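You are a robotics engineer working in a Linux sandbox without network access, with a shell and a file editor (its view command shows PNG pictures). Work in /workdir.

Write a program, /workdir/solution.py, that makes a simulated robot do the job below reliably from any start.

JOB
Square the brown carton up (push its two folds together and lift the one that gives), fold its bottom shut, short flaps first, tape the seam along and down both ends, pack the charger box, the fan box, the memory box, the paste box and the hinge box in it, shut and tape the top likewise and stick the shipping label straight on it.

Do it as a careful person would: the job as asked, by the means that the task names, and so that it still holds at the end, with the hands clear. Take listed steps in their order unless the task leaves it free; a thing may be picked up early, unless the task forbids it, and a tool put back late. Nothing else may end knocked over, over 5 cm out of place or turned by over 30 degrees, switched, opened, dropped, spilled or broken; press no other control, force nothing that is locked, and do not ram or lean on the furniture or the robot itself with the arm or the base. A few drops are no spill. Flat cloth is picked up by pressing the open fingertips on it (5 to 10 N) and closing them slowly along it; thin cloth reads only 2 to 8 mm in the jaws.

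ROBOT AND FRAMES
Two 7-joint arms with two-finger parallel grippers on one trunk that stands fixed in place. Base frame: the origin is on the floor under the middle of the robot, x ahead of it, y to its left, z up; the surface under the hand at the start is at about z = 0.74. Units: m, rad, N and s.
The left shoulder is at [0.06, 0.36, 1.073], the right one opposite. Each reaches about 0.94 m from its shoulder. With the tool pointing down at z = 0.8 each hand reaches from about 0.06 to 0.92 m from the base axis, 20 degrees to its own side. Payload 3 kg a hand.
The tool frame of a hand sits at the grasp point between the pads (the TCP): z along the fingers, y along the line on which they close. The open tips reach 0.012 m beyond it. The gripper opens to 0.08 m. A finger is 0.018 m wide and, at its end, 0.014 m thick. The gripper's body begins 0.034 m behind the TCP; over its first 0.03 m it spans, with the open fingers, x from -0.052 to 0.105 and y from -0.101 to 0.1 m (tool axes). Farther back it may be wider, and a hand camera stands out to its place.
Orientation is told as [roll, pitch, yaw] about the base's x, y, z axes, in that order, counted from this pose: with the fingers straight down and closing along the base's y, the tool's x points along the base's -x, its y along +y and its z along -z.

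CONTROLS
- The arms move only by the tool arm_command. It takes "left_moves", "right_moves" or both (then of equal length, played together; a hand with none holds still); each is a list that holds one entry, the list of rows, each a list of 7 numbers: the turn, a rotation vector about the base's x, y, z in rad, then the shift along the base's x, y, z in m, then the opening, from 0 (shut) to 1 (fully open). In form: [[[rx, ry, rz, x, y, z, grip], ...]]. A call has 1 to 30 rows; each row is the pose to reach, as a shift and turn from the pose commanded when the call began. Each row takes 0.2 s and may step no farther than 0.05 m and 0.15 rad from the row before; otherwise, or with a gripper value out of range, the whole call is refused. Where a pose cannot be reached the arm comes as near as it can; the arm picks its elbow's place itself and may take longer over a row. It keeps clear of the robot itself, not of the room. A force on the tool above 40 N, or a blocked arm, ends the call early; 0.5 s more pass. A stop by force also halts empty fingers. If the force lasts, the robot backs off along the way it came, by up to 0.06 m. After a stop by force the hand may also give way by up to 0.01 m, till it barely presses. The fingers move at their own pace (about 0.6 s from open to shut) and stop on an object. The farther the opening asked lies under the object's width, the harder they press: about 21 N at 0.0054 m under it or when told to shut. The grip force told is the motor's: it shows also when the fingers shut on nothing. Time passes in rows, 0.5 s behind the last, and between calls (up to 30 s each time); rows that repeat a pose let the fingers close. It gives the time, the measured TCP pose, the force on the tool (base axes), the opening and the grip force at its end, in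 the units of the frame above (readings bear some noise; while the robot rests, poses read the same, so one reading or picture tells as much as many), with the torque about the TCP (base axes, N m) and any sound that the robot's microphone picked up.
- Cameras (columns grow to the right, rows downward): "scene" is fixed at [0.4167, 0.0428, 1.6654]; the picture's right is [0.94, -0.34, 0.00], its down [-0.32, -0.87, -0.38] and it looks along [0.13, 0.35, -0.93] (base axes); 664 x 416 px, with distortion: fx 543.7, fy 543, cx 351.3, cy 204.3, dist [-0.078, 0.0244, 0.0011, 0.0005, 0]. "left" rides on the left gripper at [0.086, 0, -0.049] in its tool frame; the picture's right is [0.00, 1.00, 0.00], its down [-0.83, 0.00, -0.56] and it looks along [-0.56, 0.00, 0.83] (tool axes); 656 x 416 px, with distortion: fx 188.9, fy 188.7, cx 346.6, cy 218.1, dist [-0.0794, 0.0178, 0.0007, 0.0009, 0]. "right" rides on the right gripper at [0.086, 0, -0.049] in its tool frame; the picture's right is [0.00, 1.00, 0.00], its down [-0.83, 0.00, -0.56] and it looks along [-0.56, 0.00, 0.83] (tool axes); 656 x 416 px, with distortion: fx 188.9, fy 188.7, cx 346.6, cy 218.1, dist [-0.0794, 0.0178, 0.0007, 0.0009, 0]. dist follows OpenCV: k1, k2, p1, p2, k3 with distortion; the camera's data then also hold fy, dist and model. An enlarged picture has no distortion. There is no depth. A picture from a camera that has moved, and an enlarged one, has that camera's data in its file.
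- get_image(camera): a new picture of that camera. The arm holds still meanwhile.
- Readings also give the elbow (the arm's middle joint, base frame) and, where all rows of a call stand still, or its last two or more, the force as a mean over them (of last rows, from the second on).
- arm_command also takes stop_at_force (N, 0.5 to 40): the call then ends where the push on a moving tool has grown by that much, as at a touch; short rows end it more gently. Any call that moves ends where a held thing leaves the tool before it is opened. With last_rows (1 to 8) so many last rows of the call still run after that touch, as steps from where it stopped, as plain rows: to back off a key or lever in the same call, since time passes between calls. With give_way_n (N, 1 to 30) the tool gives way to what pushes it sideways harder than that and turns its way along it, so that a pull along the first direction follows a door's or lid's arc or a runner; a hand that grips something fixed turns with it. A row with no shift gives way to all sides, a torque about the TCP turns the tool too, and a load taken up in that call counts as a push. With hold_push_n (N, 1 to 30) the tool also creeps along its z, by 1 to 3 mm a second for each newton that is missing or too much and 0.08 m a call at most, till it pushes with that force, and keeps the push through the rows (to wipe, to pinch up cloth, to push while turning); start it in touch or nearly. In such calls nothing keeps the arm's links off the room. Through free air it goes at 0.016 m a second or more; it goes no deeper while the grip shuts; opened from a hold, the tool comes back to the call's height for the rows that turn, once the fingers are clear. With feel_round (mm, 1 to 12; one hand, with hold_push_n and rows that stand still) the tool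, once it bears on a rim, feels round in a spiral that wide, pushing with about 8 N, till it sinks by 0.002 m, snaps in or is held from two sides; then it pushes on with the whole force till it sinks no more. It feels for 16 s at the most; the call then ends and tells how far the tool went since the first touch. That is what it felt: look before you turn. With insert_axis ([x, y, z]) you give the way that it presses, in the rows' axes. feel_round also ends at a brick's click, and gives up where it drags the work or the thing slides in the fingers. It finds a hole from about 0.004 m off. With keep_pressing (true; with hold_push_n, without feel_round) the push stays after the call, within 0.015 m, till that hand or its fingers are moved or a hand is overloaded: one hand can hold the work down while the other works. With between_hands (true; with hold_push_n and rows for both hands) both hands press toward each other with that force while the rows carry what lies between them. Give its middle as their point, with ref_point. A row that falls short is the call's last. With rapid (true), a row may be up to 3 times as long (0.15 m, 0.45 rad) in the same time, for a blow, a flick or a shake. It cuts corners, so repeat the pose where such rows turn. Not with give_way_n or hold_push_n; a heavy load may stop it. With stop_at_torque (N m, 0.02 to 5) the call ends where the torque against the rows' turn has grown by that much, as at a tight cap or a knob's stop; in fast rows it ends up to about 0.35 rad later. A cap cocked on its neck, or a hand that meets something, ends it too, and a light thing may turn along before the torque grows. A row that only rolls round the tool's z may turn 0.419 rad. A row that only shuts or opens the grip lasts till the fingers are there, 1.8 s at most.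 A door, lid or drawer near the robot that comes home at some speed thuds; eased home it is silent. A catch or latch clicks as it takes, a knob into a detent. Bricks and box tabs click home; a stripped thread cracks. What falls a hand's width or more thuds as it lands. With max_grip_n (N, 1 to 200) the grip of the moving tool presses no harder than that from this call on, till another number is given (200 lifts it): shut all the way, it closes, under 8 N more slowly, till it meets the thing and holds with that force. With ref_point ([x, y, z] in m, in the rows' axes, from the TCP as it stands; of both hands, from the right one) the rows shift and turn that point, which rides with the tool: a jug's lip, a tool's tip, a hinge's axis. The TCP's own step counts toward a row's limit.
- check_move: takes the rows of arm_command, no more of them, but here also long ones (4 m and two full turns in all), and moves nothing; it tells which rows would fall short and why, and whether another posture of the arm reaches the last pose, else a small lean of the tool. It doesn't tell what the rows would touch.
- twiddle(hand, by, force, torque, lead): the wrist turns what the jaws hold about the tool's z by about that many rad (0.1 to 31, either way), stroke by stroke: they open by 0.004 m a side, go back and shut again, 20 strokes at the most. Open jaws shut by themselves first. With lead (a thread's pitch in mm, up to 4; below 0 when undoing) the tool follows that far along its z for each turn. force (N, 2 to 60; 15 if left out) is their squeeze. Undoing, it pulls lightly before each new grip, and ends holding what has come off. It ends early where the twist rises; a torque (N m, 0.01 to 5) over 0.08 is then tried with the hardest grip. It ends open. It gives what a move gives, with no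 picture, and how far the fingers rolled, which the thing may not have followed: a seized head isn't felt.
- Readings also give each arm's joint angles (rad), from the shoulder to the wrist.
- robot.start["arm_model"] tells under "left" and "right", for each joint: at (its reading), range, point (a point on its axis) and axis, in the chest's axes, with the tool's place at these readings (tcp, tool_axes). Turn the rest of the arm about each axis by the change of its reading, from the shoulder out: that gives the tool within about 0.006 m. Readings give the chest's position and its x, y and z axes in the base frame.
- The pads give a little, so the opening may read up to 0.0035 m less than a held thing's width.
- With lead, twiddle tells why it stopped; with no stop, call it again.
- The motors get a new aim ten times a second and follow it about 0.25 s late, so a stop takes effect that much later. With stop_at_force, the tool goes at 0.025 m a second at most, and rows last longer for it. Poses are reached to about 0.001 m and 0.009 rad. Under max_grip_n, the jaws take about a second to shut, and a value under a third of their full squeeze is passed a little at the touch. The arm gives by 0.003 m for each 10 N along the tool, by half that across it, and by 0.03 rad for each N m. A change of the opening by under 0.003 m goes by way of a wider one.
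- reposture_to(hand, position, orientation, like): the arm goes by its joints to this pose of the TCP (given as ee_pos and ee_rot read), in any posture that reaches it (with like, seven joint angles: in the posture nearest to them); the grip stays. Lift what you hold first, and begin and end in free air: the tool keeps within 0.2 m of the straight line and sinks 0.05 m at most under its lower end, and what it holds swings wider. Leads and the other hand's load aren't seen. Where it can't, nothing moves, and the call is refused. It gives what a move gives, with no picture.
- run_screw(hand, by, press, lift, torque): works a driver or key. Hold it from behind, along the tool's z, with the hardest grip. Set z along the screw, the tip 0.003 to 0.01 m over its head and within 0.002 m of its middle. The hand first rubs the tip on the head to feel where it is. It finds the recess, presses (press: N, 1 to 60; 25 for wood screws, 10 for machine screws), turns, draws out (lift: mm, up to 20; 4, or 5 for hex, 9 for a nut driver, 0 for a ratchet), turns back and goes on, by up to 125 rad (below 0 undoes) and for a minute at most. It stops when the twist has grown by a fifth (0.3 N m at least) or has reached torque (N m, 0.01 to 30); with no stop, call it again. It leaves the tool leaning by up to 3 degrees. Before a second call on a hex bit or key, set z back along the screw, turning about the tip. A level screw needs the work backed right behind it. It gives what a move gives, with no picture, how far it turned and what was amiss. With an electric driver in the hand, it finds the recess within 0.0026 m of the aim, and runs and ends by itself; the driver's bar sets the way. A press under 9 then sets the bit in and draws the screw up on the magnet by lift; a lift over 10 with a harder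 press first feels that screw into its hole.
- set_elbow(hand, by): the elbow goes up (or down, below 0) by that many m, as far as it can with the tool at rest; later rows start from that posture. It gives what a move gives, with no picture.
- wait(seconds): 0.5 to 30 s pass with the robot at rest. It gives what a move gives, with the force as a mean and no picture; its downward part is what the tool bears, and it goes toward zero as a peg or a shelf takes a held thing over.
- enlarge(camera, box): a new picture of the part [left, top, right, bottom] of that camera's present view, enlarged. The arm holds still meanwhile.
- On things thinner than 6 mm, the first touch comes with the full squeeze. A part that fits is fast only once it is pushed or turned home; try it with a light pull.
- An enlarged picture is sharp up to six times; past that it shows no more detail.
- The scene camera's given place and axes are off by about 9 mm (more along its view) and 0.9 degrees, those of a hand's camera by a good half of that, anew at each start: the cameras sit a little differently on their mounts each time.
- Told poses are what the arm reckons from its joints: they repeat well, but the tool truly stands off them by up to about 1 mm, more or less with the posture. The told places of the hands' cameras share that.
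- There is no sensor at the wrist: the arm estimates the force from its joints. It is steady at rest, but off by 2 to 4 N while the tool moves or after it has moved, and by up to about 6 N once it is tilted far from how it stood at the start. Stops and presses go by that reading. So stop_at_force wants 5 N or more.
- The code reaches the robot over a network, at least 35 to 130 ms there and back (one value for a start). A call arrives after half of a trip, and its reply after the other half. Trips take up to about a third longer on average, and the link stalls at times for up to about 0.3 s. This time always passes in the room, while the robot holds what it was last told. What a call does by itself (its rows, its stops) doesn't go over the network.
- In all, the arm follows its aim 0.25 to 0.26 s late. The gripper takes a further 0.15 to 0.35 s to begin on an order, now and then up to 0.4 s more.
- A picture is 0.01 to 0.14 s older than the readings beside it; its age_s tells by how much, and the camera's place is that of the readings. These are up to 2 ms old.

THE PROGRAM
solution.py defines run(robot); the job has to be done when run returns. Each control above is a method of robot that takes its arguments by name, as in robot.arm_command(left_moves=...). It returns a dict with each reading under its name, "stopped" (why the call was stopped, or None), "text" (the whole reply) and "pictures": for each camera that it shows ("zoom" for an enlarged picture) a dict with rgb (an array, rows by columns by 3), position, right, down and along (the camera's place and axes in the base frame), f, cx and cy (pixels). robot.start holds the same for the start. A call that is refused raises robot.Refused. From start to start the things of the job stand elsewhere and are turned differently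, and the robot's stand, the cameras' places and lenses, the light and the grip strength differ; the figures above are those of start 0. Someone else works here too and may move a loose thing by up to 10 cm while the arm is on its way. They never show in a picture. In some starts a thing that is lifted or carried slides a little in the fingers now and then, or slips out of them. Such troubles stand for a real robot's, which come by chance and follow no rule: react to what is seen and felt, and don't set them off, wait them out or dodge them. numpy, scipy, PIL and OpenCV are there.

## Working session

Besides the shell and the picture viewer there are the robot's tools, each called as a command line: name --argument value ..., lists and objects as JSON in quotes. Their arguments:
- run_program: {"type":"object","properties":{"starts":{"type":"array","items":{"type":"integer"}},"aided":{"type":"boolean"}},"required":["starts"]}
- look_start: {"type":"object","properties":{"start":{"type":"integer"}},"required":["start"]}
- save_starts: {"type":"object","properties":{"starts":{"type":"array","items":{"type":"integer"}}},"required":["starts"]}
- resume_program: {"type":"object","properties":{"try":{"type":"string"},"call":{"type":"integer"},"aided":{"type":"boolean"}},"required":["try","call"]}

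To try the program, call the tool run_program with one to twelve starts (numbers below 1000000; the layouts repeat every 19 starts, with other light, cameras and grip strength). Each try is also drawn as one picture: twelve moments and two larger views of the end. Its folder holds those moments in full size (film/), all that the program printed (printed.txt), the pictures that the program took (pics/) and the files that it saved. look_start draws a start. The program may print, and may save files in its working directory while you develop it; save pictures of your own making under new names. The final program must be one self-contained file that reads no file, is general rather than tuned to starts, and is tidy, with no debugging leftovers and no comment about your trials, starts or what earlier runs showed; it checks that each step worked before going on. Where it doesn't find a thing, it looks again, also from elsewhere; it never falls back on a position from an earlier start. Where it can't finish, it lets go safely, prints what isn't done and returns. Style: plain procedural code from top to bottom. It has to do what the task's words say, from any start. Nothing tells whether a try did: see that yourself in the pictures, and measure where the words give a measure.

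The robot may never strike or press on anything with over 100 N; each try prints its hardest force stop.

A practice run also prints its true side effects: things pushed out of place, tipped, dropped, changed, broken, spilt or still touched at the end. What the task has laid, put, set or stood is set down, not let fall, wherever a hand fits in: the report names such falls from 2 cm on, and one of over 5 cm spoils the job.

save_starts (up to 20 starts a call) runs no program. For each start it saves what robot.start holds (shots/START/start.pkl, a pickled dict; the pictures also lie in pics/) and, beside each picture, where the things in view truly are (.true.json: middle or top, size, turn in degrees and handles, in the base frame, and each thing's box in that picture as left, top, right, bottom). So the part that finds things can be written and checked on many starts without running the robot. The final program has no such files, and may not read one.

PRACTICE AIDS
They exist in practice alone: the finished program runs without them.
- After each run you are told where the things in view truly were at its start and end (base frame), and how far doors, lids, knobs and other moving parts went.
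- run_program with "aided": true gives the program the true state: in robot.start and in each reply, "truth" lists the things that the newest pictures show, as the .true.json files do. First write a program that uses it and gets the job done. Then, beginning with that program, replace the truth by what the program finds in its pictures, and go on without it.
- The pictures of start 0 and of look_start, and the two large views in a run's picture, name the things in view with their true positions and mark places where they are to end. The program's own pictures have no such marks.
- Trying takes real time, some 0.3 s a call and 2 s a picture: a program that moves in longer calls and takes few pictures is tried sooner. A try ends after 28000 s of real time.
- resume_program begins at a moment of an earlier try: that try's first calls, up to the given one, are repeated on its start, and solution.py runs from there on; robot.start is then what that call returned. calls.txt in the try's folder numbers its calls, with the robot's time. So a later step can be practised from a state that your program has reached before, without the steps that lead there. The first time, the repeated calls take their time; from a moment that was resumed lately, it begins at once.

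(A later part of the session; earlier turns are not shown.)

```bash
cd /workdir && cat dev/sol/10_base.py dev/sol/20_arm.py dev/sol/30_motion.py
```

```text
"""Sets up a flat carton, tapes its bottom, packs five boxes, tapes its top and labels it.

Lengths are in metres and angles in degrees, joint angles excepted. A pose of a hand is
(position, axes, opening). A place of a thing is (x, y, yaw, ...) on the table.
"""
import itertools

import cv2
import numpy as np
from scipy.optimize import least_squares
from scipy.spatial.transform import Rotation

X, Y, Z = np.eye(3)
SIDE = {"left": 1, "right": -1}
DOWN = np.diag([-1.0, 1.0, -1.0])       # tool axes with the fingers down, closing along y
TABLE = 0.74
TABLE_SIZE = (0.7, 0.8)
TIP = 0.0122                            # from the TCP to the fingertips
TRIES = 3

# The carton: its inside, its hinges from the middle, their heights with each end up, and the flaps' length.
INNER = (0.22, 0.15)
HALF = {"short": 0.112, "long": 0.0768}
HINGE = {"bottom": {"short": 0.1635, "long": 0.167}, "top": {"short": 0.088, "long": 0.0927}}
FLAP = 0.076
CARD = 0.0035
FLAT = (0.243, 0.372)
FOLD_GRIP = -0.026                      # where the folds are held, from their middle
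FLAPS = {"short": slice(4, 6), "long": slice(6, 8)}     # in the carton's place, and among its parts
SPREAD = {"short": -90, "long": -82}    # how far the top flaps are bent outward; half of it stays
AJAR = 53                               # where long flaps rest after they were held shut
LABEL = (0.114, 0.076)
LABEL_GRIP = 0.021                      # from where the label bends to the fingertips that hold it
LABEL_SPOT = np.array([0, 0.036, 0.0947])
LEAFLET = (0.42, 0.3)
FEEDER = (0.108, 0.12, 0.075)
BOXES = {"memory": (0.08, 0.042, 0.018), "paste": (0.07, 0.026, 0.024), "charger": (0.09, 0.048, 0.03),
         "fan": (0.055, 0.055, 0.022), "hinge": (0.075, 0.034, 0.024)}
# The tape gun lying on its side, from its middle, with x toward its nose.
GUN_GRIP = np.array([-0.042, -0.017, 0.002])
GUN_ROLLER = np.array([0.1415, -0.0505, 0.0])
GUN_WIDTH = 0.058
ROLLER = 0.0115

ROBOT = {}      # the robot's link and its newest readings
ARMS = {}       # per hand: the model of the arm
AIM = {}        # per hand: the pose last commanded
CAMERAS = {}    # per hand: the colour of the table and the error of the mount
PLACES = {}     # per thing: where it was last seen


class Trouble(Exception):
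    """A step that did not work."""


def require(condition, trouble):
    if not condition:
        raise Trouble(trouble)


# ---------------------------------------------------------------- geometry

def vec(*values):
    return np.array(values, float)


def sin(angle):
    return np.sin(np.radians(angle))


def cos(angle):
    return np.cos(np.radians(angle))


def turn(axis, angle):
    return cv2.Rodrigues(axis * np.radians(angle))[0]


def wrap(angle, period=360):
    return (angle + period / 2) % period - period / 2


def axes(along, camera_side):
    """Tool axes with the fingers along one direction and the camera toward another."""
    y = np.cross(along, camera_side)
    y = y / np.linalg.norm(y)
    return np.column_stack([np.cross(y, along), y, along])


def at(place, points):
    """Points given in the frame of a place on the table, in the base frame."""
    return np.asarray(points, float) @ turn(Z, place[2]).T + (place[0], place[1], TABLE)


def moved(place, shift):
    """The place shifted along its own axes."""
    return vec(*at(place, shift)[:2], *place[2:])


def distance(first, second):
    return np.hypot(first[0] - second[0], first[1] - second[1])


def spot(ahead, left, yaw=0):
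    """A place, told from the middle of the table's near edge."""
    return PLACES["table"] + (ahead - TABLE_SIZE[0] / 2, left, yaw)


def block(middle, size, tilt=0):
    """The corners of a block, tilted about y; corners 4, 2 and 1 adjoin corner 0 along x, y and z."""
    corners = np.array(list(itertools.product((-0.5, 0.5), repeat=3))) * size
    return corners @ turn(Y, tilt).T + middle


def clearance(points, radii, blocks):
    """The least gap between a set of balls (last axis but one) and the blocks."""
    least = np.full(points.shape[:-2], 1.0)
    for corners in blocks:
        edges = corners[[4, 2, 1]] - corners[0]
        size = np.linalg.norm(edges, axis=1)
        beyond = np.abs((points - corners.mean(0)) @ (edges.T / size)) - size / 2
        gaps = np.linalg.norm(np.maximum(beyond, 0), axis=-1) + np.minimum(beyond.max(-1), 0) - radii
        least = np.minimum(least, gaps.min(-1))
    return least


# ---------------------------------------------------------------- the things' shapes, as convex parts

def carton_parts(end, skew, *flaps):
    """Walls and upper flaps of the carton with that end up; a flap's angle is 0 upright and 90 shut."""
    parts = []
    for (kind, azimuth), angle in zip((("short", 0), ("short", 180), ("long", 90), ("long", 270)), flaps):
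        width = 2 * (sum(HALF.values()) - HALF[kind])
        hinge = vec(HALF[kind], 0, HINGE[end][kind])
        wall = block(hinge * (1, 1, 0.5), (CARD, width + CARD, hinge[2]))
        flap = block(hinge + FLAP / 2 * vec(-sin(angle), 0, cos(angle)), (CARD, width - CARD, FLAP), -angle)
        parts += [part @ turn(Z, azimuth).T for part in (wall, flap)]
    return [part + np.outer(part[:, 1], X) * sin(skew) for part in parts[::2] + parts[1::2]]


def gun_parts():
    angles = np.arange(0, 360, 20)
    roll = np.vstack([np.c_[0.038 + 0.054 * cos(angles), 0.01 + 0.054 * sin(angles), 0 * angles + z]
                      for z in (0.004, 0.054)])
    return [block((-0.087, -0.017, 0.029), (0.128, 0.022, 0.03)), roll]


def leaflet_part(height):
    """The leaflet from its foot up to a height along its leaning sheet."""
    return block(height / 2 * vec(sin(25), 0, cos(25)), (0.002, LEAFLET[0], height), 25)


def shape(name, place):
    """The convex parts that make the outline of a thing at a place."""
    if name in HINGE:
        parts = carton_parts(name, *place[3:])
    elif name in BOXES:
        parts = [block((0, 0, place[5] / 2), place[3:])]
    elif name == "gun":
        parts = gun_parts()
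    elif name == "flat":
        parts = [block((0, 0, 0.005), (*FLAT, 0.008))]
    elif name == "label":
        parts = [block((0, 0, place[3]), (*LABEL, 0.0004))]
    elif name == "feeder":
        parts = [block((0.031, 0, FEEDER[2] / 2), FEEDER)]
    else:
        parts = [leaflet_part(0.05)]
    return [at(place, part) for part in parts]


# ---------------------------------------------------------------- the arms' model

def model_arm(hand, start):
    """Joint axes of an arm, and balls that cover its links: (link, middle, radius)."""
    arm = {key: np.array(value, float) for key, value in start["arm_model"][hand].items()}
    point, tcp = arm["point"] + start["chest position"], arm["tcp"] + start["chest position"]
    axis = arm["axis"] / np.linalg.norm(arm["axis"], axis=1, keepdims=True)
    nearest = []
    for i in range(6):
        along = np.linalg.lstsq(np.c_[axis[i], -axis[i + 1]], point[i + 1] - point[i], rcond=None)[0]
        nearest.append((point[i] + along[0] * axis[i], point[i + 1] + along[1] * axis[i + 1]))
    shoulder, (elbow, forearm), wrist, flange = nearest[0][0], nearest[3], nearest[4][0], nearest[5][1]
    neck = wrist + 0.52 * (forearm - wrist)
    inward = -SIDE[hand] * axis[5]
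    x, y, z = arm["tool_axes"]
    rods = [(0, shoulder - 0.3 * Z, shoulder, 0.08, 4), (3, shoulder, elbow, 0.06, 4),
            (3, elbow - 0.055 * axis[3], elbow + 0.055 * axis[3], 0.058, 3), (4, forearm, neck, 0.056, 4),
            (5, neck + 0.06 * inward, wrist + 0.09 * inward, 0.033, 5), (5, wrist, wrist + 0.08 * inward, 0.055, 3),
            (6, wrist, flange, 0.046, 3), (6, flange - 0.04 * z, flange + 0.075 * z, 0.045, 4),
            (7, tcp - 0.06 * z - 0.078 * y, tcp - 0.06 * z + 0.078 * y, 0.026, 9),
            (7, tcp - 0.085 * z - 0.075 * y, tcp - 0.085 * z + 0.075 * y, 0.028, 7),
            (7, tcp - 0.058 * z + 0.09 * x, tcp - 0.1 * z + 0.04 * x, 0.021, 3),
            (7, tcp - 0.046 * z - 0.04 * x, tcp - 0.066 * z - 0.04 * x, 0.016, 2)]
    balls = [(link, a + k * (b - a), radius) for link, a, b, radius, n in rods for k in np.linspace(0, 1, n)]
    arm["link"], arm["middle"], arm["radius"] = (np.array(column) for column in zip(*balls))
    ARMS[hand] = dict(arm, point=point, axis=axis, tcp=tcp, shoulder=shoulder)


def link_frames(hand, joints):
    """Turn and shift of each link, for many sets of joint angles at once."""
    arm = ARMS[hand]
    turns, shifts = [np.tile(np.eye(3), (len(joints), 1, 1))], [np.zeros((len(joints), 3))]
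    for axis, point, angle in zip(arm["axis"], arm["point"], (joints - arm["at"]).T[:, :, None, None]):
        cross = np.cross(np.eye(3), axis)
        turns.append(turns[-1] @ (np.eye(3) + np.sin(angle) * cross + (1 - np.cos(angle)) * (cross @ cross)))
        shifts.append(shifts[-1] + (turns[-2] - turns[-1]) @ point)
    return np.stack(turns, 1), np.stack(shifts, 1)


def arm_balls(hand, joints):
    arm = ARMS[hand]
    turns, shifts = link_frames(hand, joints)
    return np.einsum("nbij,bj->nbi", turns[:, arm["link"]], arm["middle"]) + shifts[:, arm["link"]]


def finger_balls(opening):
    """Balls that cover the fingers, in the tool's frame, and their radii."""
    rows = [(x, side * (0.04 * opening + out), z, radius) for side in (1, -1) for x in (-0.003, 0.003)
            for out, z, radius in ((0.007, 0.005, 0.008), (0.009, -0.008, 0.01), (0.015, -0.025, 0.012))]
    return np.array(rows)[:, :3], np.array(rows)[:, 3]


def solve_joints(hand, joints, position, tool, rounds):
    """Moves each set of joint angles toward its pose by the least change; also tells how far off it ends."""
    arm = ARMS[hand]
    for done in range(rounds + 1):
        turns, shifts = link_frames(hand, joints)
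        tcp = turns[:, 7] @ arm["tcp"] + shifts[:, 7]
        twist = Rotation.from_matrix(tool @ arm["tool_axes"] @ turns[:, 7].transpose(0, 2, 1)).as_rotvec()
        error = np.hstack([position - tcp, 0.3 * twist])
        if done == rounds:
            return joints, np.linalg.norm(error, axis=1)
        axis = np.einsum("nkij,kj->nki", turns[:, :7], arm["axis"])
        point = np.einsum("nkij,kj->nki", turns[:, :7], arm["point"]) + shifts[:, :7]
        effect = np.concatenate([np.cross(axis, tcp[:, None] - point), 0.3 * axis], axis=2)
        step = (effect @ np.linalg.solve(effect.transpose(0, 2, 1) @ effect + 1e-4 * np.eye(6), error[..., None]))[..., 0]
        step /= np.maximum(1, np.abs(step).max(1, keepdims=True) / 0.3)
        joints = np.clip(joints + step, *arm["range"].T)


def joints_now(hand):
    return np.array([ROBOT[hand + "_joint angles"]], float)


def pose_now(hand):
    return vec(*ROBOT[hand + "_ee_pos"]), Rotation.from_euler("xyz", ROBOT[hand + "_ee_rot"]).as_matrix() @ DOWN


# ---------------------------------------------------------------- moving

def call(control, **arguments):
    reply = getattr(ROBOT["link"], control)(**arguments)
    ROBOT.update(reply)
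    return reply


def both(pose_of, *arguments, speed=0.2, **named):
    """A step for both hands; pose_of takes the side first, 1 for the left hand."""
    return {"speed": speed, **{hand: pose_of(side, *arguments, **named) for hand, side in SIDE.items()}}


def shifted(pose, shift, opening=None):
    return pose[0] + shift, pose[1], pose[2] if opening is None else opening


def placed(place, *steps):
    """Steps given in the frame of a place, in the base frame."""
    return [{**step, **{hand: (at(place, step[hand][0]), turn(Z, place[2]) @ step[hand][1], step[hand][2])
                        for hand in SIDE if hand in step}} for step in steps]


def fingertip(point, normal, tool, opening, finger=0):
    """The pose in which one fingertip (1 or -1 along the tool's y) or both (0) rest on a point of a face."""
    corners = np.array([(x, side * (0.04 * opening + y), TIP) for side in ((finger,) if finger else (1, -1))
                        for x in (-0.009, 0.009) for y in (0, 0.014)]) @ tool.T
    middle = corners.mean(0)
    return point - middle - normal * ((corners - middle) @ normal).min(), tool, opening


def push(hand, direction):
    """The force with which a hand pushes in a direction."""
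    return -np.dot(ROBOT[hand + "_force"], direction)


def rows_of(steps, start):
    """Per hand, the poses along straight lines through the steps, a row apart."""
    last = dict(start)
    rows = {hand: [] for hand in SIDE if any(hand in step for step in steps)}
    for step in steps:
        goal = {hand: step.get(hand, last[hand]) for hand in rows}
        ways = {hand: (goal[hand][0] - last[hand][0],
                       Rotation.from_matrix(goal[hand][1] @ last[hand][1].T).as_rotvec(degrees=True)) for hand in rows}
        count = int(max(max(np.linalg.norm(shift) / (0.2 * step.get("speed", 0.2)), np.linalg.norm(twist) / 8.3)
                        for shift, twist in ways.values()) - 1e-6) + 1
        for hand, (shift, twist) in ways.items():
            rows[hand] += [(last[hand][0] + k * shift, turn(twist, k) @ last[hand][1], goal[hand][2])
                           for k in np.arange(1, count + 1) / count]
        last.update(goal)
    return rows


def follow(*steps, **options):
    """Moves through the steps and tells what was heard; with stop_at_force, tells whether it touched."""
    rows = rows_of(steps, AIM)
    heard = ""
    for first in range(0, max(map(len, rows.values())), 30):
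        part = {hand: poses[first:first + 30] for hand, poses in rows.items()}
        moves = {hand + "_moves": [[np.r_[Rotation.from_matrix(tool @ AIM[hand][1].T).as_rotvec(),
                                          position - AIM[hand][0], opening].tolist()
                                    for position, tool, opening in poses]] for hand, poses in part.items()}
        reply = call("arm_command", **moves, **options)
        heard += str(reply.get("heard", ""))
        hitch = reply["stopped"] or " ".join(f"{key} {reply[key]}" for key in reply if "out of reach" in key)
        for hand, poses in part.items():
            AIM[hand] = (*pose_now(hand), poses[-1][2]) if hitch else poses[-1]
        if hitch and not (options and reply["stopped"]):
            raise Trouble(hitch)
        if hitch:
            return True
    return False if options else heard


def set_grip(opening, *hands):
    follow(*[{hand: shifted(AIM[hand], 0, opening) for hand in hands}] * 2)


def obstacles(*but):
    """Blocks for the table, the wall on its left, the apparatus on its right and the things on it."""
    table = PLACES["table"]
    blocks = [at(table, block((0, -0.4, -0.05), (TABLE_SIZE[0], 2, 0.1))),
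              at(table, block((0, TABLE_SIZE[1] / 2 + 0.495, 0), (4, 1, 4))),
              at(table, block((0.15, -TABLE_SIZE[1] / 2 - 0.34, 0), (0.4, 0.6, 0.26)))] * ("table" not in but)
    for name, place in PLACES.items():
        if name in but or name == "table":
            continue
        if name == "leaflet":
            blocks.append(at(place, leaflet_part(LEAFLET[1])))
        elif name == "gun":
            blocks += [shape(name, place)[0], at(place, block((0.036, 0.009, 0.029), (0.1, 0.1, 0.058))),
                       at(place, block((0.12, -0.04, 0.029), (0.07, 0.05, 0.058)))]
        else:
            blocks += shape(name, place)
    return blocks


def hand_room(poses, blocks):
    """For each pose of a hand, the least gap to the blocks of its body, and that of its fingers."""
    arm = ARMS["left"]
    own = arm["link"] == 7
    body = (arm["middle"][own] - arm["tcp"]) @ arm["tool_axes"].T
    fingers = np.array([position + finger_balls(opening)[0] @ tool.T for position, tool, opening in poses])
    return (clearance(np.array([position + body @ tool.T for position, tool, _ in poses]), arm["radius"][own], blocks),
            clearance(fingers, finger_balls(0)[1], blocks))


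def room_around(place, size):
    """The gap between the carton, covering that size at a place, and the other things."""
    shares = np.linspace(-0.5, 0.5, 15)
    points = at(place, [(x * size[0], y * size[1], 0.018) for x in shares for y in shares])
    return clearance(points, 0, obstacles("table", "flat", *HINGE))


def lack(value, wanted):
    """A cost that is 0 from the wanted value up, 1 at nothing and grows fast below that."""
    return np.maximum(1 - value / wanted, 0) ** 2


def ball_gap(first, first_radii, second, second_radii):
    squares = np.sum(first ** 2, -1)[..., None] + np.sum(second ** 2, -1)[..., None, :] - 2 * first @ second.swapaxes(-1, -2)
    return (np.sqrt(np.maximum(squares, 0)) - first_radii[:, None] - second_radii).min((-2, -1))


def postures(hand, paths, blocks):
    """Tries each path (equally many poses) from many postures of the arm.

    Gives the costs (path, posture) and the joint angles (path, posture, pose).
    """
    arm, now = ARMS[hand], joints_now(hand)
    seeds = np.array([(swing, 0.2 + 0.6 * abs(swing), -swing, 2.2, roll, 0.8, 0)
                      for swing in (0, -0.5, 0.5, -1.2, 1.2) for roll in (0, -1.7, 1.7)] + [now[0]])
    positions = np.repeat([[pose[0] for pose in path] for path in paths], len(seeds), axis=0)
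    tools = np.repeat([[pose[1] for pose in path] for path in paths], len(seeds), axis=0)
    joints = np.tile(seeds, (len(paths), 1))
    wrists = positions[:, 0] - 0.2 * tools[:, 0, :, 2] - arm["shoulder"]
    joints[:, 0] -= SIDE[hand] * np.arctan2(wrists[:, 1], wrists[:, 0])
    joints[len(seeds) - 1::len(seeds)] = now
    rest = arm["tool_axes"] @ link_frames(hand, joints)[0][:, 7].transpose(0, 2, 1) @ tools[:, 0]
    roll = np.arctan2(rest[:, 1, 0] - rest[:, 0, 1], rest[:, 0, 0] + rest[:, 1, 1])
    middle = arm["range"][6].mean()
    joints[:, 6] = middle + wrap(joints[:, 6] + roll * (arm["axis"][6] @ arm["tool_axes"][2]) - middle, 2 * np.pi)

    track, worst = [], 0
    outer, own = arm["link"] >= 5, (arm["link"] > 0) & (arm["link"] < 7)
    columns = [np.concatenate([each[key][each["link"] == 0] for each in ARMS.values()]) for key in ("middle", "radius")]
    for i in range(positions.shape[1]):
        joints, miss = solve_joints(hand, joints, positions[:, i], tools[:, i], 5 if i else 25)
        balls = arm_balls(hand, joints)
        margin = np.minimum(joints - arm["range"][:, 0], arm["range"][:, 1] - joints).min(1)
        cost = (4000 * np.maximum(miss - 0.001, 0) + 5 * lack(margin, 0.2) + 3 * (1.4 - balls[:, 9, 2])
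                + 8 * lack(clearance(balls[:, own], arm["radius"][own], blocks), 0.025)
                + 8 * lack(ball_gap(balls[:, outer], arm["radius"][outer], *columns), 0.06))
        worst = np.maximum(worst, cost)
        track.append(joints)
    costs = worst + 0.1 * np.linalg.norm(track[0] - now, axis=1) + np.mean(np.square(track), axis=0)[:, 2]
    return costs.reshape(len(paths), -1), np.stack(track, 1).reshape(len(paths), len(seeds), -1, 7)


def travel(hand, pose, joints):
    angles = Rotation.from_matrix(pose[1] @ DOWN).as_euler("xyz")
    reply = call("reposture_to", hand=hand, position=pose[0].tolist(), orientation=angles.tolist(), like=joints.tolist())
    AIM[hand] = (*(pose_now(hand) if reply["stopped"] else pose[:2]), AIM[hand][2])
    if reply["stopped"]:
        raise Trouble(reply["stopped"])


def best_pair(options):
    """From each arm's costs and tracks of joint angles, the two tracks that go best together, and their cost."""
    costs, tracks, balls = {}, {}, {}
    for hand, (cost, track) in options.items():
        best = np.argsort(cost)[:6]
        costs[hand], tracks[hand] = cost[best], track[best]
        balls[hand] = arm_balls(hand, track[best].reshape(-1, 7)).reshape(len(best), track.shape[1], -1, 3)
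    gaps = ball_gap(balls["left"][:, None], ARMS["left"]["radius"], balls["right"], ARMS["right"]["radius"])
    total = costs["left"][:, None] + costs["right"] + 6 * lack(gaps - 0.015, 0.05).max(2)
    left, right = np.unravel_index(total.argmin(), total.shape)
    return {"left": tracks["left"][left], "right": tracks["right"][right]}, total.min()


def prepare(*steps, but=()):
    """Brings the hands to the first step, in the postures that suit all the steps best."""
    rows = rows_of([dict(step, speed=0.2) for step in steps], {**AIM, **steps[0]})
    options = {hand: (np.zeros(1), joints_now(hand)[None]) for hand in SIDE}
    for hand, poses in rows.items():
        (cost,), (track,) = postures(hand, [poses[:-1:2] + poses[-1:]], obstacles(*but))
        way = joints_now(hand) + np.linspace(0.15, 0.85, 6)[:, None, None] * (track[:, 0] - joints_now(hand))
        room = clearance(arm_balls(hand, way.reshape(-1, 7)), ARMS[hand]["radius"], obstacles()).reshape(6, -1).min(0)
        options[hand] = cost + 4 * lack(room, 0.025), track
    tracks, _ = best_pair(options)

    # The hand that gives room goes first.
    waiting = sorted(rows, key=lambda hand: SIDE[hand] * (AIM[hand][0][1] - steps[0][hand][0][1]))
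    for hand in 2 * waiting:
        if hand in waiting and np.abs(tracks[hand][0] - joints_now(hand)).max() > 0.15:
            try:
                travel(hand, steps[0][hand], tracks[hand][0])
            except ROBOT["link"].Refused:
                continue
        waiting = [other for other in waiting if other != hand]
    require(not waiting, "an arm finds no way to its next pose")
    follow(dict(steps[0], speed=0.2))


def effort(trials, *but):
    """For each list of (equally many) steps, a cost that grows as the arms get cramped or near to things."""
    blocks, options, costs = obstacles(*but), {}, 0
    for hand in SIDE:
        paths = []
        for steps in trials:
            path = [next(step[hand] for step in steps if hand in step)]
            for step in steps[1:]:
                path.append(step.get(hand, path[-1]))
            paths.append(path)
        options[hand] = postures(hand, paths, blocks)
        costs = costs + vec(*[8 * lack(hand_room(path, blocks)[0].min(), 0.018) for path in paths])
    return costs + [best_pair({hand: (cost[i], track[i]) for hand, (cost, track) in options.items()})[1]
                    for i in range(len(trials))]


def look_pose(side, x, y, height=0.34, yaw=0, lean=0):
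    """A hand above the table, turned outward by yaw and leaning back by lean."""
    return vec(x, y, TABLE + height), turn(Z, -side * yaw) @ turn(Y, lean) @ DOWN, 1.0


def park(hand):
    prepare({hand: look_pose(1, 0.5, 0.38, 0.68, 90) if hand == "left" else look_pose(-1, 0.42, -0.32, 0.45, 90)})
```

```bash
cd /workdir && cat dev/sol/40_vision.py dev/sol/45_find.py
```

```text
# ---------------------------------------------------------------- seeing

# Bounds of log(red / green), log(green / blue) and log(brightness), each less the table's.
COLOURS = {
    "table": ((-0.06, -0.065, -9), (0.075, 0.12, 9)),
    "flat": ((0.075, 0.0, -9), (0.27, 0.36, 9)),
    "bottom": ((0.075, 0.0, -9), (0.5, 0.8, 9)),
    "top": ((0.075, 0.0, -9), (0.5, 0.8, 9)),
    "gun": ((0.23, -9, -9), (9, 9, 9)),
    "label": ((-0.12, -0.22, -0.5), (0.02, -0.065, 9)),
    "leaflet": ((-0.12, -0.22, -0.7), (0.02, -0.055, 9)),
    "charger": ((-0.13, -0.23, -1.0), (0.03, -0.06, 9)),
    "memory": ((-9, -0.14, -9), (-0.12, 9, 9)),
    "fan": ((-9, -9, -9), (-0.06, -0.25, 9)),
    "hinge": ((-0.08, 0.33, -9), (0.2, 9, 9)),
    "paste": ((0.26, 0.06, -9), (0.7, 9, 9)),
}


def project(view, points, mount=None):
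    """Pixels of points in a view, allowing for the error of the camera's mount."""
    mount = CAMERAS[view["hand"]]["mount"] if mount is None else mount
    seen = ((points - view["position"]) @ view["axes"] - mount[:3]) @ turn(mount[3:], 1)
    depth = np.maximum(seen[..., 2], 1e-3)
    x, y = np.clip(seen[..., 0] / depth, -3, 3), np.clip(seen[..., 1] / depth, -3, 3)
    k1, k2, p1, p2, k3 = view["dist"]
    r = x * x + y * y
    scale = 1 + r * (k1 + r * (k2 + r * k3))
    return np.stack([view["cx"] + view["f"] * (x * scale + 2 * p1 * x * y + p2 * (r + 2 * x * x)),
                     view["cy"] + view["fy"] * (y * scale + 2 * p2 * x * y + p1 * (r + 2 * y * y))], -1)


def sample(image, pixels):
    flat = pixels.reshape(-1, pixels.shape[-2], 2).astype(np.float32)
    return cv2.remap(image, flat, None, cv2.INTER_LINEAR).reshape(pixels.shape[:-1] + image.shape[2:])


def table_grid(middle, reach, cell, height=0.0):
    steps = np.arange(-round(reach / cell), round(reach / cell) + 1) * cell
    return vec(middle[0], middle[1], TABLE + height) + steps[:, None, None] * X + steps[None, :, None] * Y


def paint(view, parts):
    """The mask of the pixels that the parts cover."""
    mask = np.zeros(view["rgb"].shape[:2], np.uint8)
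    for part in parts:
        cv2.fillConvexPoly(mask, cv2.convexHull(np.round(16 * project(view, part)).astype(np.int32)), 1, shift=4)
    return mask


def take_view(hand):
    """A picture of a hand's camera, with its colours relative to the table's and without the robot's parts."""
    view = dict(ROBOT["link"].get_image(camera=hand)["pictures"][hand], hand=hand)
    view["axes"] = np.column_stack([view["right"], view["down"], view["along"]])
    view.setdefault("dist", np.zeros(5))
    view.setdefault("fy", view["f"])
    view["rgb"] = cv2.GaussianBlur(np.asarray(view["rgb"], np.float32), (0, 0), 0.7)
    camera = CAMERAS.setdefault(hand, {"mount": np.zeros(6)})

    parts = []
    for name in SIDE:
        position, tool = pose_now(name)
        gap = ROBOT[name + "_opening"] / 2
        fingers = [block((0, side * (gap + out), z), size) for side in (1, -1) for out, z, size in
                   ((0.007, 0.001, (0.023, 0.02, 0.028)), (0.02, -0.026, (0.024, 0.03, 0.026)))]
        parts += [position + finger @ tool.T for finger in fingers]
        if name != hand:
            for ball, radius in zip(arm_balls(name, joints_now(name))[0], ARMS[name]["radius"]):
                if (ball - view["position"]) @ view["axes"][:, 2] > 2 * radius:
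                    parts.append(block(ball, 1.8 * radius))
    view["free"] = 1 - paint(view, parts).astype(np.float32)
    view["free"][-45:] = 0

    logs = np.log(view["rgb"] + 8)
    colour = np.dstack([logs[..., :2] - logs[..., 1:], logs.mean(2)])
    if "table" not in camera:
        camera["table"] = table_colour(view, colour)
    view["colour"] = colour - camera["table"]
    return view


def table_colour(view, colour):
    """The commonest colour on the table that is a little yellower than the room's greys."""
    def commonest(colours):
        counts, *edges = np.histogram2d(*colours[:, :2].T, bins=100, range=[(-0.5, 0.5)] * 2)
        peak = np.unravel_index(cv2.GaussianBlur(counts, (0, 0), 1.5).argmax(), counts.shape)
        middle = [edge[i] + 0.005 for edge, i in zip(edges, peak)]
        return np.median(colours[np.abs(colours[:, :2] - middle).max(1) < 0.03], axis=0)

    grey = commonest(colour[-25:].reshape(-1, 3))
    pixels = project(view, table_grid(view["position"] + 0.3 * X, 0.35, 0.005))
    colours = sample(colour, pixels)[sample(view["free"], pixels) > 0.9]
    return commonest(colours[(np.abs(colours - grey - (0.06, 0.16, 0)) < (0.07, 0.08, 9)).all(1)])


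def likeness(view, name):
    """Per pixel: 1 where it has the thing's colour, -1 where not, 0 where the robot hides it."""
    if name not in view:
        low, high = COLOURS[name]
        depth = np.minimum(view["colour"] - low, high - view["colour"]).min(2)
        view[name] = (np.clip(depth / 0.035, -1, 1) * view["free"]).astype(np.float32)
    return view[name]


def lookalikes(name):
    """The parts of other things that have a box's colour."""
    if name not in BOXES:
        return []
    return [*shape("gun", PLACES["gun"]), *shape("label", PLACES["label"]),
            at(PLACES["leaflet"], leaflet_part(LEAFLET[1]))]


def search(views, name, guess, reach, yaws):
    """The place near a guess where the thing's outline best covers its colour, and only that."""
    corners = np.vstack(shape(name, guess))
    radius = np.linalg.norm(corners[:, :2] - guess[:2], axis=1).max() + np.ptp(corners[:, 2])
    cell = 0.003 if radius < 0.1 else 0.006
    height = corners[:, 2].mean() - TABLE
    grid = table_grid(guess, reach + radius + 0.03, cell, height)
    patch = table_grid(guess, radius + 0.03, cell, height)
    scores = 0
    for view in views:
        plan = sample(np.where(paint(view, lookalikes(name)), -1, likeness(view, name)), project(view, grid))
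        pixels = project(view, patch)
        matches = []
        for yaw in yaws:
            inside = sample(paint(view, shape(name, vec(*guess[:2], yaw, *guess[3:]))), pixels)
            rim = cv2.dilate(inside, np.ones((7, 7), np.uint8)) - inside
            stencil = inside / max(inside.sum(), 1) - rim / max(rim.sum(), 1)
            matches.append(cv2.matchTemplate(plan, stencil.astype(np.float32), cv2.TM_CCORR))
        scores = scores + np.array(matches)
    spots = grid[len(patch) // 2:-(len(patch) // 2), len(patch) // 2:-(len(patch) // 2), :2]
    if name != "table":
        scores[:, (np.abs(spots - PLACES["table"][:2]) > vec(*TABLE_SIZE) / 2).any(2)] = -np.inf
    k, i, j = np.unravel_index(scores.argmax(), scores.shape)
    return vec(*spots[i, j], yaws[k], *guess[3:])


def match_outline(view, name, parts, span):
    """Pairs points of the parts' outline with edges of the thing's colour up to span pixels away.

    Gives each point's weights on the corners, its outward normal, its edge's pixel and the edge's strength.
    """
    count, first = sum(map(len, parts)), 0
    weights, normals = [], []
    for part in parts:
        pixels = project(view, part).astype(np.float32)
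        hull = cv2.convexHull(pixels, returnPoints=False)[:, 0]
        for a, b in zip(hull, np.roll(hull, -1)):
            along = pixels[b] - pixels[a]
            n = int(min(np.hypot(*along) / 3, 16))
            for share in (np.arange(n) + 0.5) / max(n, 1):
                weights.append(np.bincount([first + a, first + b], [1 - share, share], count))
                normals.append(vec(along[1], -along[0]) / np.hypot(*along))
        first += len(part)
    weights, normals = np.reshape(weights, (-1, count)), np.reshape(normals, (-1, 2))
    if not len(weights):
        return weights, normals, normals, np.zeros(0)
    pixels = project(view, weights @ np.vstack(parts))
    offsets = np.arange(-span - 2, span + 2.1, 0.5)
    lines = pixels[:, None] + offsets[:, None] * normals[:, None]
    like, rgb = sample(likeness(view, name), lines), sample(view["rgb"], lines)
    drop = np.maximum(like[:, :-8] + like[:, 2:-6] - like[:, 6:-2] - like[:, 8:], 0) / 4
    edge = drop * np.linalg.norm(rgb[:, 5:-3] - rgb[:, 3:-5], axis=2)
    offsets = offsets[4:-4]
    best = offsets[(drop * (1 - 0.3 * np.abs(offsets) / span)).argmax(1)]
    edge = edge ** 2 * (np.abs(offsets - best[:, None]) <= 2) + 1e-9
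    found = pixels + normals * (edge @ offsets / edge.sum(1))[:, None]
    outer = sample(paint(view, parts), pixels + 2.5 * normals) == 0
    keep = outer & (sample(view["free"], lines).min(1) > 0.9)
    return weights[keep], normals[keep], found[keep], drop.max(1)[keep]


def fit(views, guesses, calibrate=False, outline=shape):
    """Fits the things' outlines to the views, with the cameras' mounts if asked.

    Gives, per thing, its place and the share of its outline that lies on an edge of its colour.
    """
    state = dict(guesses, **{hand: camera["mount"] for hand, camera in CAMERAS.items()})
    spread = {name: vec(0.03, 0.03, 15, *((3, 8, 8, 8, 8) if name in HINGE else 0 * place[3:]))
              for name, place in guesses.items()}
    spread.update({hand: calibrate * vec(0.005, 0.005, 0.005, 0.5, 0.5, 0.5) for hand in CAMERAS})
    start, scale = np.concatenate(list(state.values())), np.concatenate([spread[key] for key in state])
    cuts = np.cumsum([len(value) for value in state.values()])[:-1]

    def unpack(change):
        values = start.copy()
        values[scale > 0] += change * scale[scale > 0]
        return dict(zip(state, np.split(values, cuts)))

    def misses(change):
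        now = unpack(change)
        corners = {name: np.vstack(outline(name, now[name])) for name in guesses}
        return [np.sum((project(view, weights @ corners[name], now[view["hand"]]) - found) * normals, axis=1)
                for view, name, weights, normals, found, _ in pairs]

    change = np.zeros(np.count_nonzero(scale))
    for span in (12, 8, 4, 3):
        now = unpack(change)
        pairs = [(view, name, *match_outline(view, name, outline(name, now[name]), span))
                 for view in views for name in guesses]
        strong = np.concatenate([pair[-1] for pair in pairs]) > 0.3
        change = least_squares(lambda c: np.r_[np.concatenate(misses(c))[strong], c], change,
                               loss="cauchy", f_scale=span / 4, diff_step=1e-4, max_nfev=8).x
    hits = strong & (np.abs(np.concatenate(misses(change))) < 2)
    owner = np.concatenate([[pair[1]] * len(pair[-1]) for pair in pairs])
    now = unpack(change)
    for hand, camera in CAMERAS.items():
        camera["mount"] = now[hand]
    return {name: (now[name], hits[owner == name].sum() / max(np.sum(owner == name), 20)) for name in guesses}


def shows(views, name, parts, behind=()):
    """The share of the parts' pixels that have the thing's colour, leaving out those that others cover."""
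    votes = np.concatenate([likeness(view, name)[(paint(view, parts) > paint(view, behind)) & (view["free"] > 0)]
                            for view in views])
    return np.sum(votes > 0) / max(len(votes), 20)


# ---------------------------------------------------------------- finding

# Poses to look from: distance from the table's near edge, height, yaw and lean.
LOOKS = ((0.13, 0.4, 90, 0), (0.1, 0.37, 0, 15), (0.22, 0.33, 30, 30), (0.27, 0.38, 160, 0))
SEEN = 0.38     # the least share of a thing's outline that has to show


def look(ahead, height, yaw, lean):
    """Views of both hands' cameras from above the table."""
    x, y, _ = spot(ahead, -0.04)
    prepare(both(lambda side: look_pose(side, min(x, 0.64), y + 0.2 * side, height, yaw, lean)))
    return [take_view(hand) for hand in SIDE]


def yaws_of(name, yaw):
    return np.arange(0, 180, 10) if name in BOXES else yaw + np.arange(-40, 41, 5)


def locate(name, views, reach=0.12):
    """Updates the place of a thing that is within reach of where it was; tells whether it was seen."""
    last = PLACES[name]
    guesses = (last, search(views, name, last, reach, yaws_of(name, last[2])))
    place, quality = max((fit(views, {name: guess})[name] for guess in guesses), key=lambda result: result[1])
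    if quality >= SEEN:
        PLACES[name] = place
    return quality >= SEEN


def find(name):
    """Looks for a thing from one side after another; gives the views that show it."""
    views = []
    for pose in LOOKS:
        views += look(*pose)
        if locate(name, views, 0.12 if len(views) == 2 else 0.45):
            return views
    raise Trouble(f"the {name} is not to be seen")


def survey():
    """Finds the table and all things on it, and with them the errors of the cameras' mounts."""
    PLACES["table"] = vec(0.7, (AIM["left"][0][1] + AIM["right"][0][1]) / 2 - 0.05, 0)
    views = look(*LOOKS[1])
    grid = table_grid(PLACES["table"], 0.65, 0.005)
    plan = sum(sample(likeness(view, "table"), project(view, grid)) for view in views) > 0.5
    rows, columns = np.flatnonzero(plan.sum(1) > 60), np.flatnonzero(plan.sum(0) > 30)
    require(len(rows) and len(columns), "the table is not to be seen")
    corner = grid[rows[0], columns[-1]]
    PLACES["table"] = vec(corner[0] + TABLE_SIZE[0] / 2, corner[1] - TABLE_SIZE[1] / 2, 0)

    for pose in (*LOOKS[2:], LOOKS[0]):
        views += look(*pose)
    PLACES["leaflet"] = search(views, "leaflet", spot(0.45, 0), 0.12, np.arange(-12, 13, 3))
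    for name, sizes in {"gun": (), "label": FEEDER[2:], "flat": (), **BOXES}.items():
        PLACES[name] = search(views[:4], name, vec(*spot(0.3, 0), *sizes), 0.4, yaws_of(name, 0))
    found = fit(views, {name: PLACES[name] for name in ("label", *BOXES)}, calibrate=True)
    for name in ("gun", "flat", "leaflet"):
        found.update(fit(views, {name: PLACES[name]}))
    PLACES.update({name: place for name, (place, _) in found.items()})
    for name, (_, quality) in found.items():
        if quality < SEEN and name != "leaflet":
            find(name)
    PLACES["feeder"] = PLACES["label"]
```

```bash
cd /workdir && cat dev/sol/50_carton.py
```

```text
# ---------------------------------------------------------------- setting the carton up

def fold_pose(side, camera, point, lean, rise=0, dip=0):
    """A hand whose fingertips' edge pushes on a fold at a point, its camera outward (1) or inward (-1).

    Rise turns the hand from upright to level, and dip lifts its wrist from there.
    """
    tool = turn(Y, rise) @ turn(X, -side * lean) @ axes(-Z, camera * side * Y)
    tool = turn(np.cross(Z, tool[:, 2]), dip) @ tool
    return point - tool @ (-0.009 * camera, 0, TIP), tool, 0.05


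def squaring_steps(place, cameras, fine=True):
    """The steps that push the folds together, lift one, open the carton, stand it up and leave it."""
    def lying(gap, height, opened=2, speed=0.2):
        left = vec(FOLD_GRIP, sum(INNER) / 2 + gap, CARD + height)
        right = left + vec(0, -INNER[0] - INNER[1] * cos(opened) - 2 * gap, INNER[1] * sin(opened))
        return placed(place, {"left": fold_pose(1, cameras[1], left, 8), "right": fold_pose(-1, cameras[-1], right, 10),
                              "speed": speed})[0]

    def held(x, y, yaw, height, opened, tilt, lean, rise, dip):
        span = np.hypot(INNER[0] + INNER[1] * cos(opened), INNER[1] * sin(opened))
        half = span / 2 - np.interp(opened, (24, 90, 130), (0.004, 0.002, 0))
        frame = turn(Y, rise) @ turn(X, -tilt)
        return placed((x, y, yaw), both(lambda side: fold_pose(
            side, cameras[side], height * Z + frame @ (FOLD_GRIP, side * half, 0), lean, rise, dip)))[0]

    x, y, _ = standing_spot(place)
    keys = np.array([(*moved(place, 0.0065 * Y), 0.034, 24, 9.7, 9, 0, 0), (place[0], y - 0.02, 0, 0.14, 30, 9, 18, 0, 0),
                     (x, y - 0.03, 0, 0.21, 75, -5, 62, 0, 0), (x, y - 0.02, 0, 0.2, 80, -5, 64, 90, 0),
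                     (x, y, 0, 0.126, 138, -12, 66, 90, 15), (x, y, 0, 0.123, 120, -12, 66, 90, 15),
                     (x, y, 0, 0.123, 68, -12, 66, 90, 20), (x, y, 0, 0.2, 55, -12, 66, 85, 20),
                     (x, y, 0, 0.36, 55, -12, 40, 30, 0)])
    sweeps = [[held(*key) for key in np.linspace(first, last, count if fine else 4)[1:]]
              for first, last, count in zip(keys, keys[1:], (13, 21, 26, 21, 11, 21, 3, 5))]
    squeeze = [lying(0.008, 0.17), lying(0.008, 0.08), lying(0.008, 0.005, speed=0.1), lying(0.008, 0, speed=0.004),
               lying(-0.004, 0, speed=0.015), *[lying(-0.004, 0, opened) for opened in (3, 4, 5, 6, 8, 10, 12, 15, 18, 21, 24)]]
    return squeeze, sum(sweeps[:4], []), sum(sweeps[4:], [])


def standing_spot(flat):
    return spot(np.clip(flat[0] - spot(0.01, 0)[0], 0.07, 0.11), -0.06)


def plan_squaring():
    """Where the flat carton and the hands have most room, and which way each hand's camera is to face."""
    places = [spot(*place) for place in itertools.product((0.05, 0.08, 0.11), np.arange(-0.1, 0.03, 0.02), (0, -12))]
    costs = np.array([8 * lack(room_around(place, FLAT), 0.02) + 10 * distance(place, spot(0.08, -0.04))
                      + 0.04 * abs(place[2]) for place in places])
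    blocks, strain = obstacles("flat"), {}
    for camera in (1, -1):
        trials = [squaring_steps(place, {1: camera, -1: camera}, fine=False) for place in places]
        for hand, side in SIDE.items():
            paths = [[step[hand] for step in squeeze[:3] + swing + leave] for squeeze, swing, leave in trials]
            strain[side, camera] = postures(hand, paths, blocks)[0].min(1) + [
                8 * lack(hand_room(path, blocks)[0].min(), 0.018) for path in paths]
    best = np.argmin(costs + sum(np.minimum(strain[side, 1], strain[side, -1]) for side in (1, -1)))
    return places[best], {side: min((1, -1), key=lambda camera: strain[side, camera][best]) for side in (1, -1)}


def draw_flat(goal):
    """Draws the flat carton over the table with two fingertips; tells whether it came to the goal."""
    def pressing(place, height, speed):
        step = {"left": fingertip(vec(0.04, 0.085, height), Z, turn(X, -15) @ turn(Y, 15) @ DOWN, 0),
                "right": fingertip(vec(-0.03, -0.135, height + 0.002), Z, turn(X, 10) @ DOWN, 0)}
        return placed(place, dict(step, speed=speed))[0]

    for _ in range(TRIES):
        place = PLACES["flat"]
        prepare(pressing(place, 0.16, 0.2), pressing(place, 0.01, 0.2), pressing(goal, 0.01, 0.2), pressing(goal, 0.15, 0.2))
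        if not locate("flat", [take_view(hand) for hand in SIDE]):
            find("flat")
        if distance(place, PLACES["flat"]) < 0.015:
            break
    place = PLACES["flat"]
    between = place + (goal - place) * (0.8, 0.5, 0.4)
    follow(pressing(place, 0.02, 0.12), pressing(place, 0.0055, 0.015), pressing(between, 0.0055, 0.06),
           pressing(goal, 0.0055, 0.06), pressing(goal, 0.15, 0.2))
    PLACES["flat"] = goal
    find("flat")
    return distance(goal, PLACES["flat"]) < 0.015 and abs(PLACES["flat"][2] - goal[2]) < 5


def stand_up(cameras):
    """Pushes the folds together, lifts the one that gives, and stands the opened carton bottom up."""
    squeeze, swing, leave = squaring_steps(PLACES["flat"], cameras)
    prepare(*squeeze, *swing, *leave, but=["flat"])
    follow(*squeeze)
    if not 3 < push("right", Y) < 25:
        follow(*squeeze[::-1])
        return False
    follow(*swing)
    call("wait", seconds=10)
    follow(*leave)
    PLACES["bottom"] = vec(*standing_spot(PLACES.pop("flat"))[:2], 40, 0, 0, 0, 0, 0)
    return True


def square_up():
    goal, cameras = plan_squaring()
    for _ in range(TRIES + 1):
        if draw_flat(goal) and stand_up(cameras):
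            return
    raise Trouble("the carton does not open")


# ---------------------------------------------------------------- moving the standing carton

def best_place(places, *stages):
    """The place where the carton has room and the arms can best make the stages' steps; the first is preferred."""
    costs = np.array([8 * lack(room_around(place, INNER), 0.03) + 15 * distance(place, places[0])
                      + 0.03 * abs(place[2] - places[0][2]) for place in places])
    for steps in stages:
        costs += effort([placed(place, *steps) for place in places], *HINGE) / 2
    return places[costs.argmin()]


def work_spot(end):
    spread = 38 * (end == "top")
    places = [spot(*place) for place in itertools.product((0.14, 0.115, 0.17), (-0.075, -0.11, -0.035), (0, 15))]
    short = short_flap_steps(end, spread)[0]
    return best_place(places, short[:2] + short[5::4], long_flap_steps(end, spread)[0][1::8], sum(tape_steps(end), [])[::2],
                      pinch_steps(end, -30) if end == "top" else [clasp_step(0.11, 0, 20, 0.02)])


def pinch_steps(end, angle):
    """Steps that take two flaps between the fingers: the bottom's long ones, or the top's short ones at that angle."""
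    def long(side, lift):
        return vec(side * 0.07, side * HALF["long"], HINGE[end]["long"] + 0.058 + lift), turn(Y, side * 12) @ DOWN, 0.5

    def short(side, angle, opening, lift=0):
        point = vec(side * (HALF["short"] - 0.062 * sin(angle)), 0, HINGE[end]["short"] + 0.062 * cos(angle) + lift)
        return point, axes(-vec(side * sin(22), 0, cos(22)), side * Y), opening

    if end == "bottom":
        return [both(long, 0.09), both(long, 0)]
    return [both(short, min(angle, -12), 0.7, 0.11), both(short, min(angle, -12), 0.7), both(short, -22, 0.3)]


def move_carton(end, goal):
    """Carries the carton by two flaps to the goal, unless it stands there; gives the last views of it."""
    def gripping(place, lift, opening):
        return placed(place, {hand: shifted(steps[-1][hand], lift * Z, opening) for hand in SIDE})[0]

    for _ in range(TRIES + 1):
        views = find(end)
        place = PLACES[end]
        if distance(place, goal) < 0.016 and abs(place[2] - goal[2]) < 6:
            return views
        steps = pinch_steps(end, place[4:6].mean())
        shares = (1 - cos(np.linspace(0, 180, 10 + int(abs(goal[2] - place[2]) / 5)))) / 2
        take = placed(place, *steps) + [gripping(place, 0, 0)] * 3
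        carry = [gripping(place[:3] + share * (goal - place[:3]), 0.005, 0) for share in shares] + [gripping(goal, 0, 0)] * 2
        leave = [gripping(goal, 0, 0.5)] * 3 + placed(goal, *pinch_steps(end, (place[4:6].mean() - 22) / 2)[-2::-1])
        prepare(*take, *carry, *leave, but=[end])
        follow(*take)
        if all(0.001 < ROBOT[hand + "_opening"] < 0.008 for hand in SIDE):
            follow(*carry, *leave)
            PLACES[end] = vec(*goal, *place[3:])
        else:
            follow(*take[::-1])
    raise Trouble("the carton does not come to its place")


def clasp_step(height, angle, lean, gap, speed=0.2):
    """Both hands with their open fingertips that far from the long walls of the carton, which is turned by angle."""
    return both(lambda side: fingertip(vec(0, side * (HALF["long"] + CARD / 2 + gap), height), side * Y,
                                       turn(Y, angle) @ axes(-vec(0, side * cos(lean), sin(lean)), -Z), 1), speed=speed)


def turn_over(goal):
    """Takes the carton between both hands by its long walls and sets it down on its bottom."""
    def clasping(place, *arguments):
        return placed(place, clasp_step(*arguments))[0]

    place, height, squeeze = PLACES["bottom"][:3], HINGE["bottom"]["long"] - 0.058, -0.004
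    middle = vec(place[0], spot(0, -0.115)[1], 0)
    quarters = (0.25, 0.5, 0.75, 1)
    take = [clasping(place, height + 0.14, 0, 40, 0.06), clasping(place, height + 0.02, 0, 20, 0.02),
            clasping(place, height, 0, 20, 0.01), clasping(place, height, 0, 20, squeeze, 0.015)]
    swing = [clasping(place, height + 0.04, 0, 16, squeeze),
             *[clasping(place + k * (middle - place), 0.15 + 0.05 * k, 0, 16 - 16 * k * k, squeeze) for k in quarters],
             *[clasping(middle, 0.2, 180 * k, 0, squeeze) for k in quarters],
             *[clasping(middle + k * (goal - middle), 0.2 - 0.13 * k, 180, -28 * k, squeeze) for k in quarters],
             clasping(goal, 0.06, 180, -28, squeeze, 0.015), clasping(goal, 0.06, 180, -28, 0.008, 0.02),
             clasping(goal, 0.1, 180, -34, 0.025), clasping(goal, 0.26, 180, -60, 0.05)]
    prepare(*take, *swing, but=["bottom"])
    follow(*take)
    if push("left", -Y) + push("right", Y) < 6:
        follow(*take[::-1])
    else:
        follow(*swing)
        PLACES["top"] = vec(*goal, -PLACES.pop("bottom")[3], 0, 0, 0, 0)


# ---------------------------------------------------------------- flaps

def flap_pose(side, end, kind, angle, face, radius, lean, opening, lift=0, out=0):
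    """A hand whose fingertip lies on a flap's outer face (1) or inner face (-1), at a radius from its hinge."""
    outward = side * (X if kind == "short" else Y)
    tool = axes(-sin(lean) * outward - cos(lean) * Z, side * Y)
    normal = face * (cos(angle) * outward + sin(angle) * Z)
    point = ((HALF[kind] + out - radius * sin(angle)) * outward + (HINGE[end][kind] + lift + radius * cos(angle)) * Z
             + CARD / 2 * normal)
    return fingertip(point, normal, tool, opening, np.sign(-outward @ tool[:, 1]) if kind == "short" else 0)


def short_flap_steps(end, spread):
    def pose(side, angle, lift=0, out=0):
        return flap_pose(side, end, "short", angle, 1, np.interp(angle, (60, 130), (0.047, 0.035)),
                         np.interp(angle, (-20, 30, 90, 150), (8, 20, 20, 14)), np.clip(0.7 + angle / 60, 0, 1), lift, out)

    out = 0.01 + FLAP * sin(spread)
    fold = [both(pose, angle) for angle in np.linspace(-20, 151, 16)]
    return ([both(pose, -20, 0.09, out), both(pose, -20, -0.01, out), *fold],
            [both(pose, 125), both(pose, 90), both(pose, 30, 0.09)])


def long_flap_steps(end, spread):
    def pose(side, angle, lift=0, out=0):
        return flap_pose(side, end, "long", angle, 1, np.interp(angle, (45, 75), (0.06, 0.038)),
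                         np.interp(angle, (-20, 0, 60), (15, 25, 45)), 0.4, lift, out)

    out = 0.005 + FLAP * sin(spread)
    fold = [both(pose, angle) for angle in (*range(-20, 91, 5), 94, 98)]
    return ([both(pose, -20, 0.09, out), both(pose, -20, -0.02, out), *fold],
            [both(pose, 90), both(pose, 70), both(pose, 45), both(pose, 20, 0.08)])


def spread_steps(kind, angle):
    def pose(side, angle, lift=0):
        lean = np.interp(angle, (-80, -25), (0 if kind == "short" else 12, 24))
        return flap_pose(side, "top", kind, angle, -1, 0.059, lean, 0.5, lift)

    bend = [both(pose, now) for now in np.linspace(angle + 12, SPREAD[kind], 9)]
    return [both(pose, angle + 12, 0.09), *bend], [both(pose, -60), both(pose, -40, 0.01), both(pose, -40, 0.1)]


def flaps_up(views, end, kind, angle):
    """Whether a flap of that kind shows at about that angle."""
    place = PLACES[end].copy()
    place[FLAPS[kind]] = angle
    parts = shape(end, place)
    walls = np.vstack(parts[:4])
    behind = [walls, *parts[FLAPS["long"]]] if kind == "short" else [walls]
    return max(shows(views, end, [flap], behind) for flap in parts[FLAPS[kind]]) > 0.7


def fold_shut(end):
    """Folds the flaps in and holds them till their creases keep the short ones level and the long ones leaning in."""
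    move_carton(end, work_spot(end))
    for attempt in range(TRIES + 1):
        require(attempt < TRIES, "the short flaps do not stay down")
        fold, leave = short_flap_steps(end, max(-PLACES[end][FLAPS["short"]].min(), 0))
        push_flaps(end, fold, 22, leave)
        PLACES[end][FLAPS["short"]] = 90
        if not flaps_up(find(end), end, "short", 0):
            break
    fold, leave = long_flap_steps(end, max(-PLACES[end][FLAPS["long"]].min(), 0))
    require(push_flaps(end, fold, 10, leave) < 0.004, "the long flaps do not shut")
    PLACES[end][FLAPS["long"]] = AJAR


def push_flaps(end, bend, seconds, leave):
    """Bends two flaps, holds them and leaves; tells how far above the first step of leaving the hands were held."""
    bend, leave = placed(PLACES[end], *bend), placed(PLACES[end], *leave)
    prepare(*bend, *leave)
    follow(*bend)
    call("wait", seconds=seconds)
    gap = max(pose_now(hand)[0][2] - leave[0][hand][0][2] for hand in SIDE)
    follow(*leave)
    return gap


def spread_flaps(kind):
    bend, leave = spread_steps(kind, PLACES["top"][FLAPS[kind]].max())
    push_flaps("top", bend, 1, leave)
    PLACES["top"][FLAPS[kind]] = SPREAD[kind] / 2


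def open_for_packing():
    """Stands the carton on its taped bottom, crosswise, with its flaps spread out of the hands' way."""
    places = list(itertools.product((0.085, 0.1, 0.12), (-0.03, -0.055, -0.08, -0.01)))
    pinch = pinch_steps("top", -22)
    goal = best_place([spot(*place) for place in places], [clasp_step(0.06, 180, -28, 0.01)],
                      spread_steps("long", 0)[0][::3], pinch)
    for _ in range(TRIES):
        if "bottom" in PLACES:
            find("bottom")
            turn_over(goal)
    require("top" in PLACES, "the carton cannot be held")
    find("top")
    spread_flaps("long")
    move_carton("top", best_place([spot(*place, 90) for place in places], pinch + spread_steps("short", 0)[0][::3]))
    spread_flaps("short")
```

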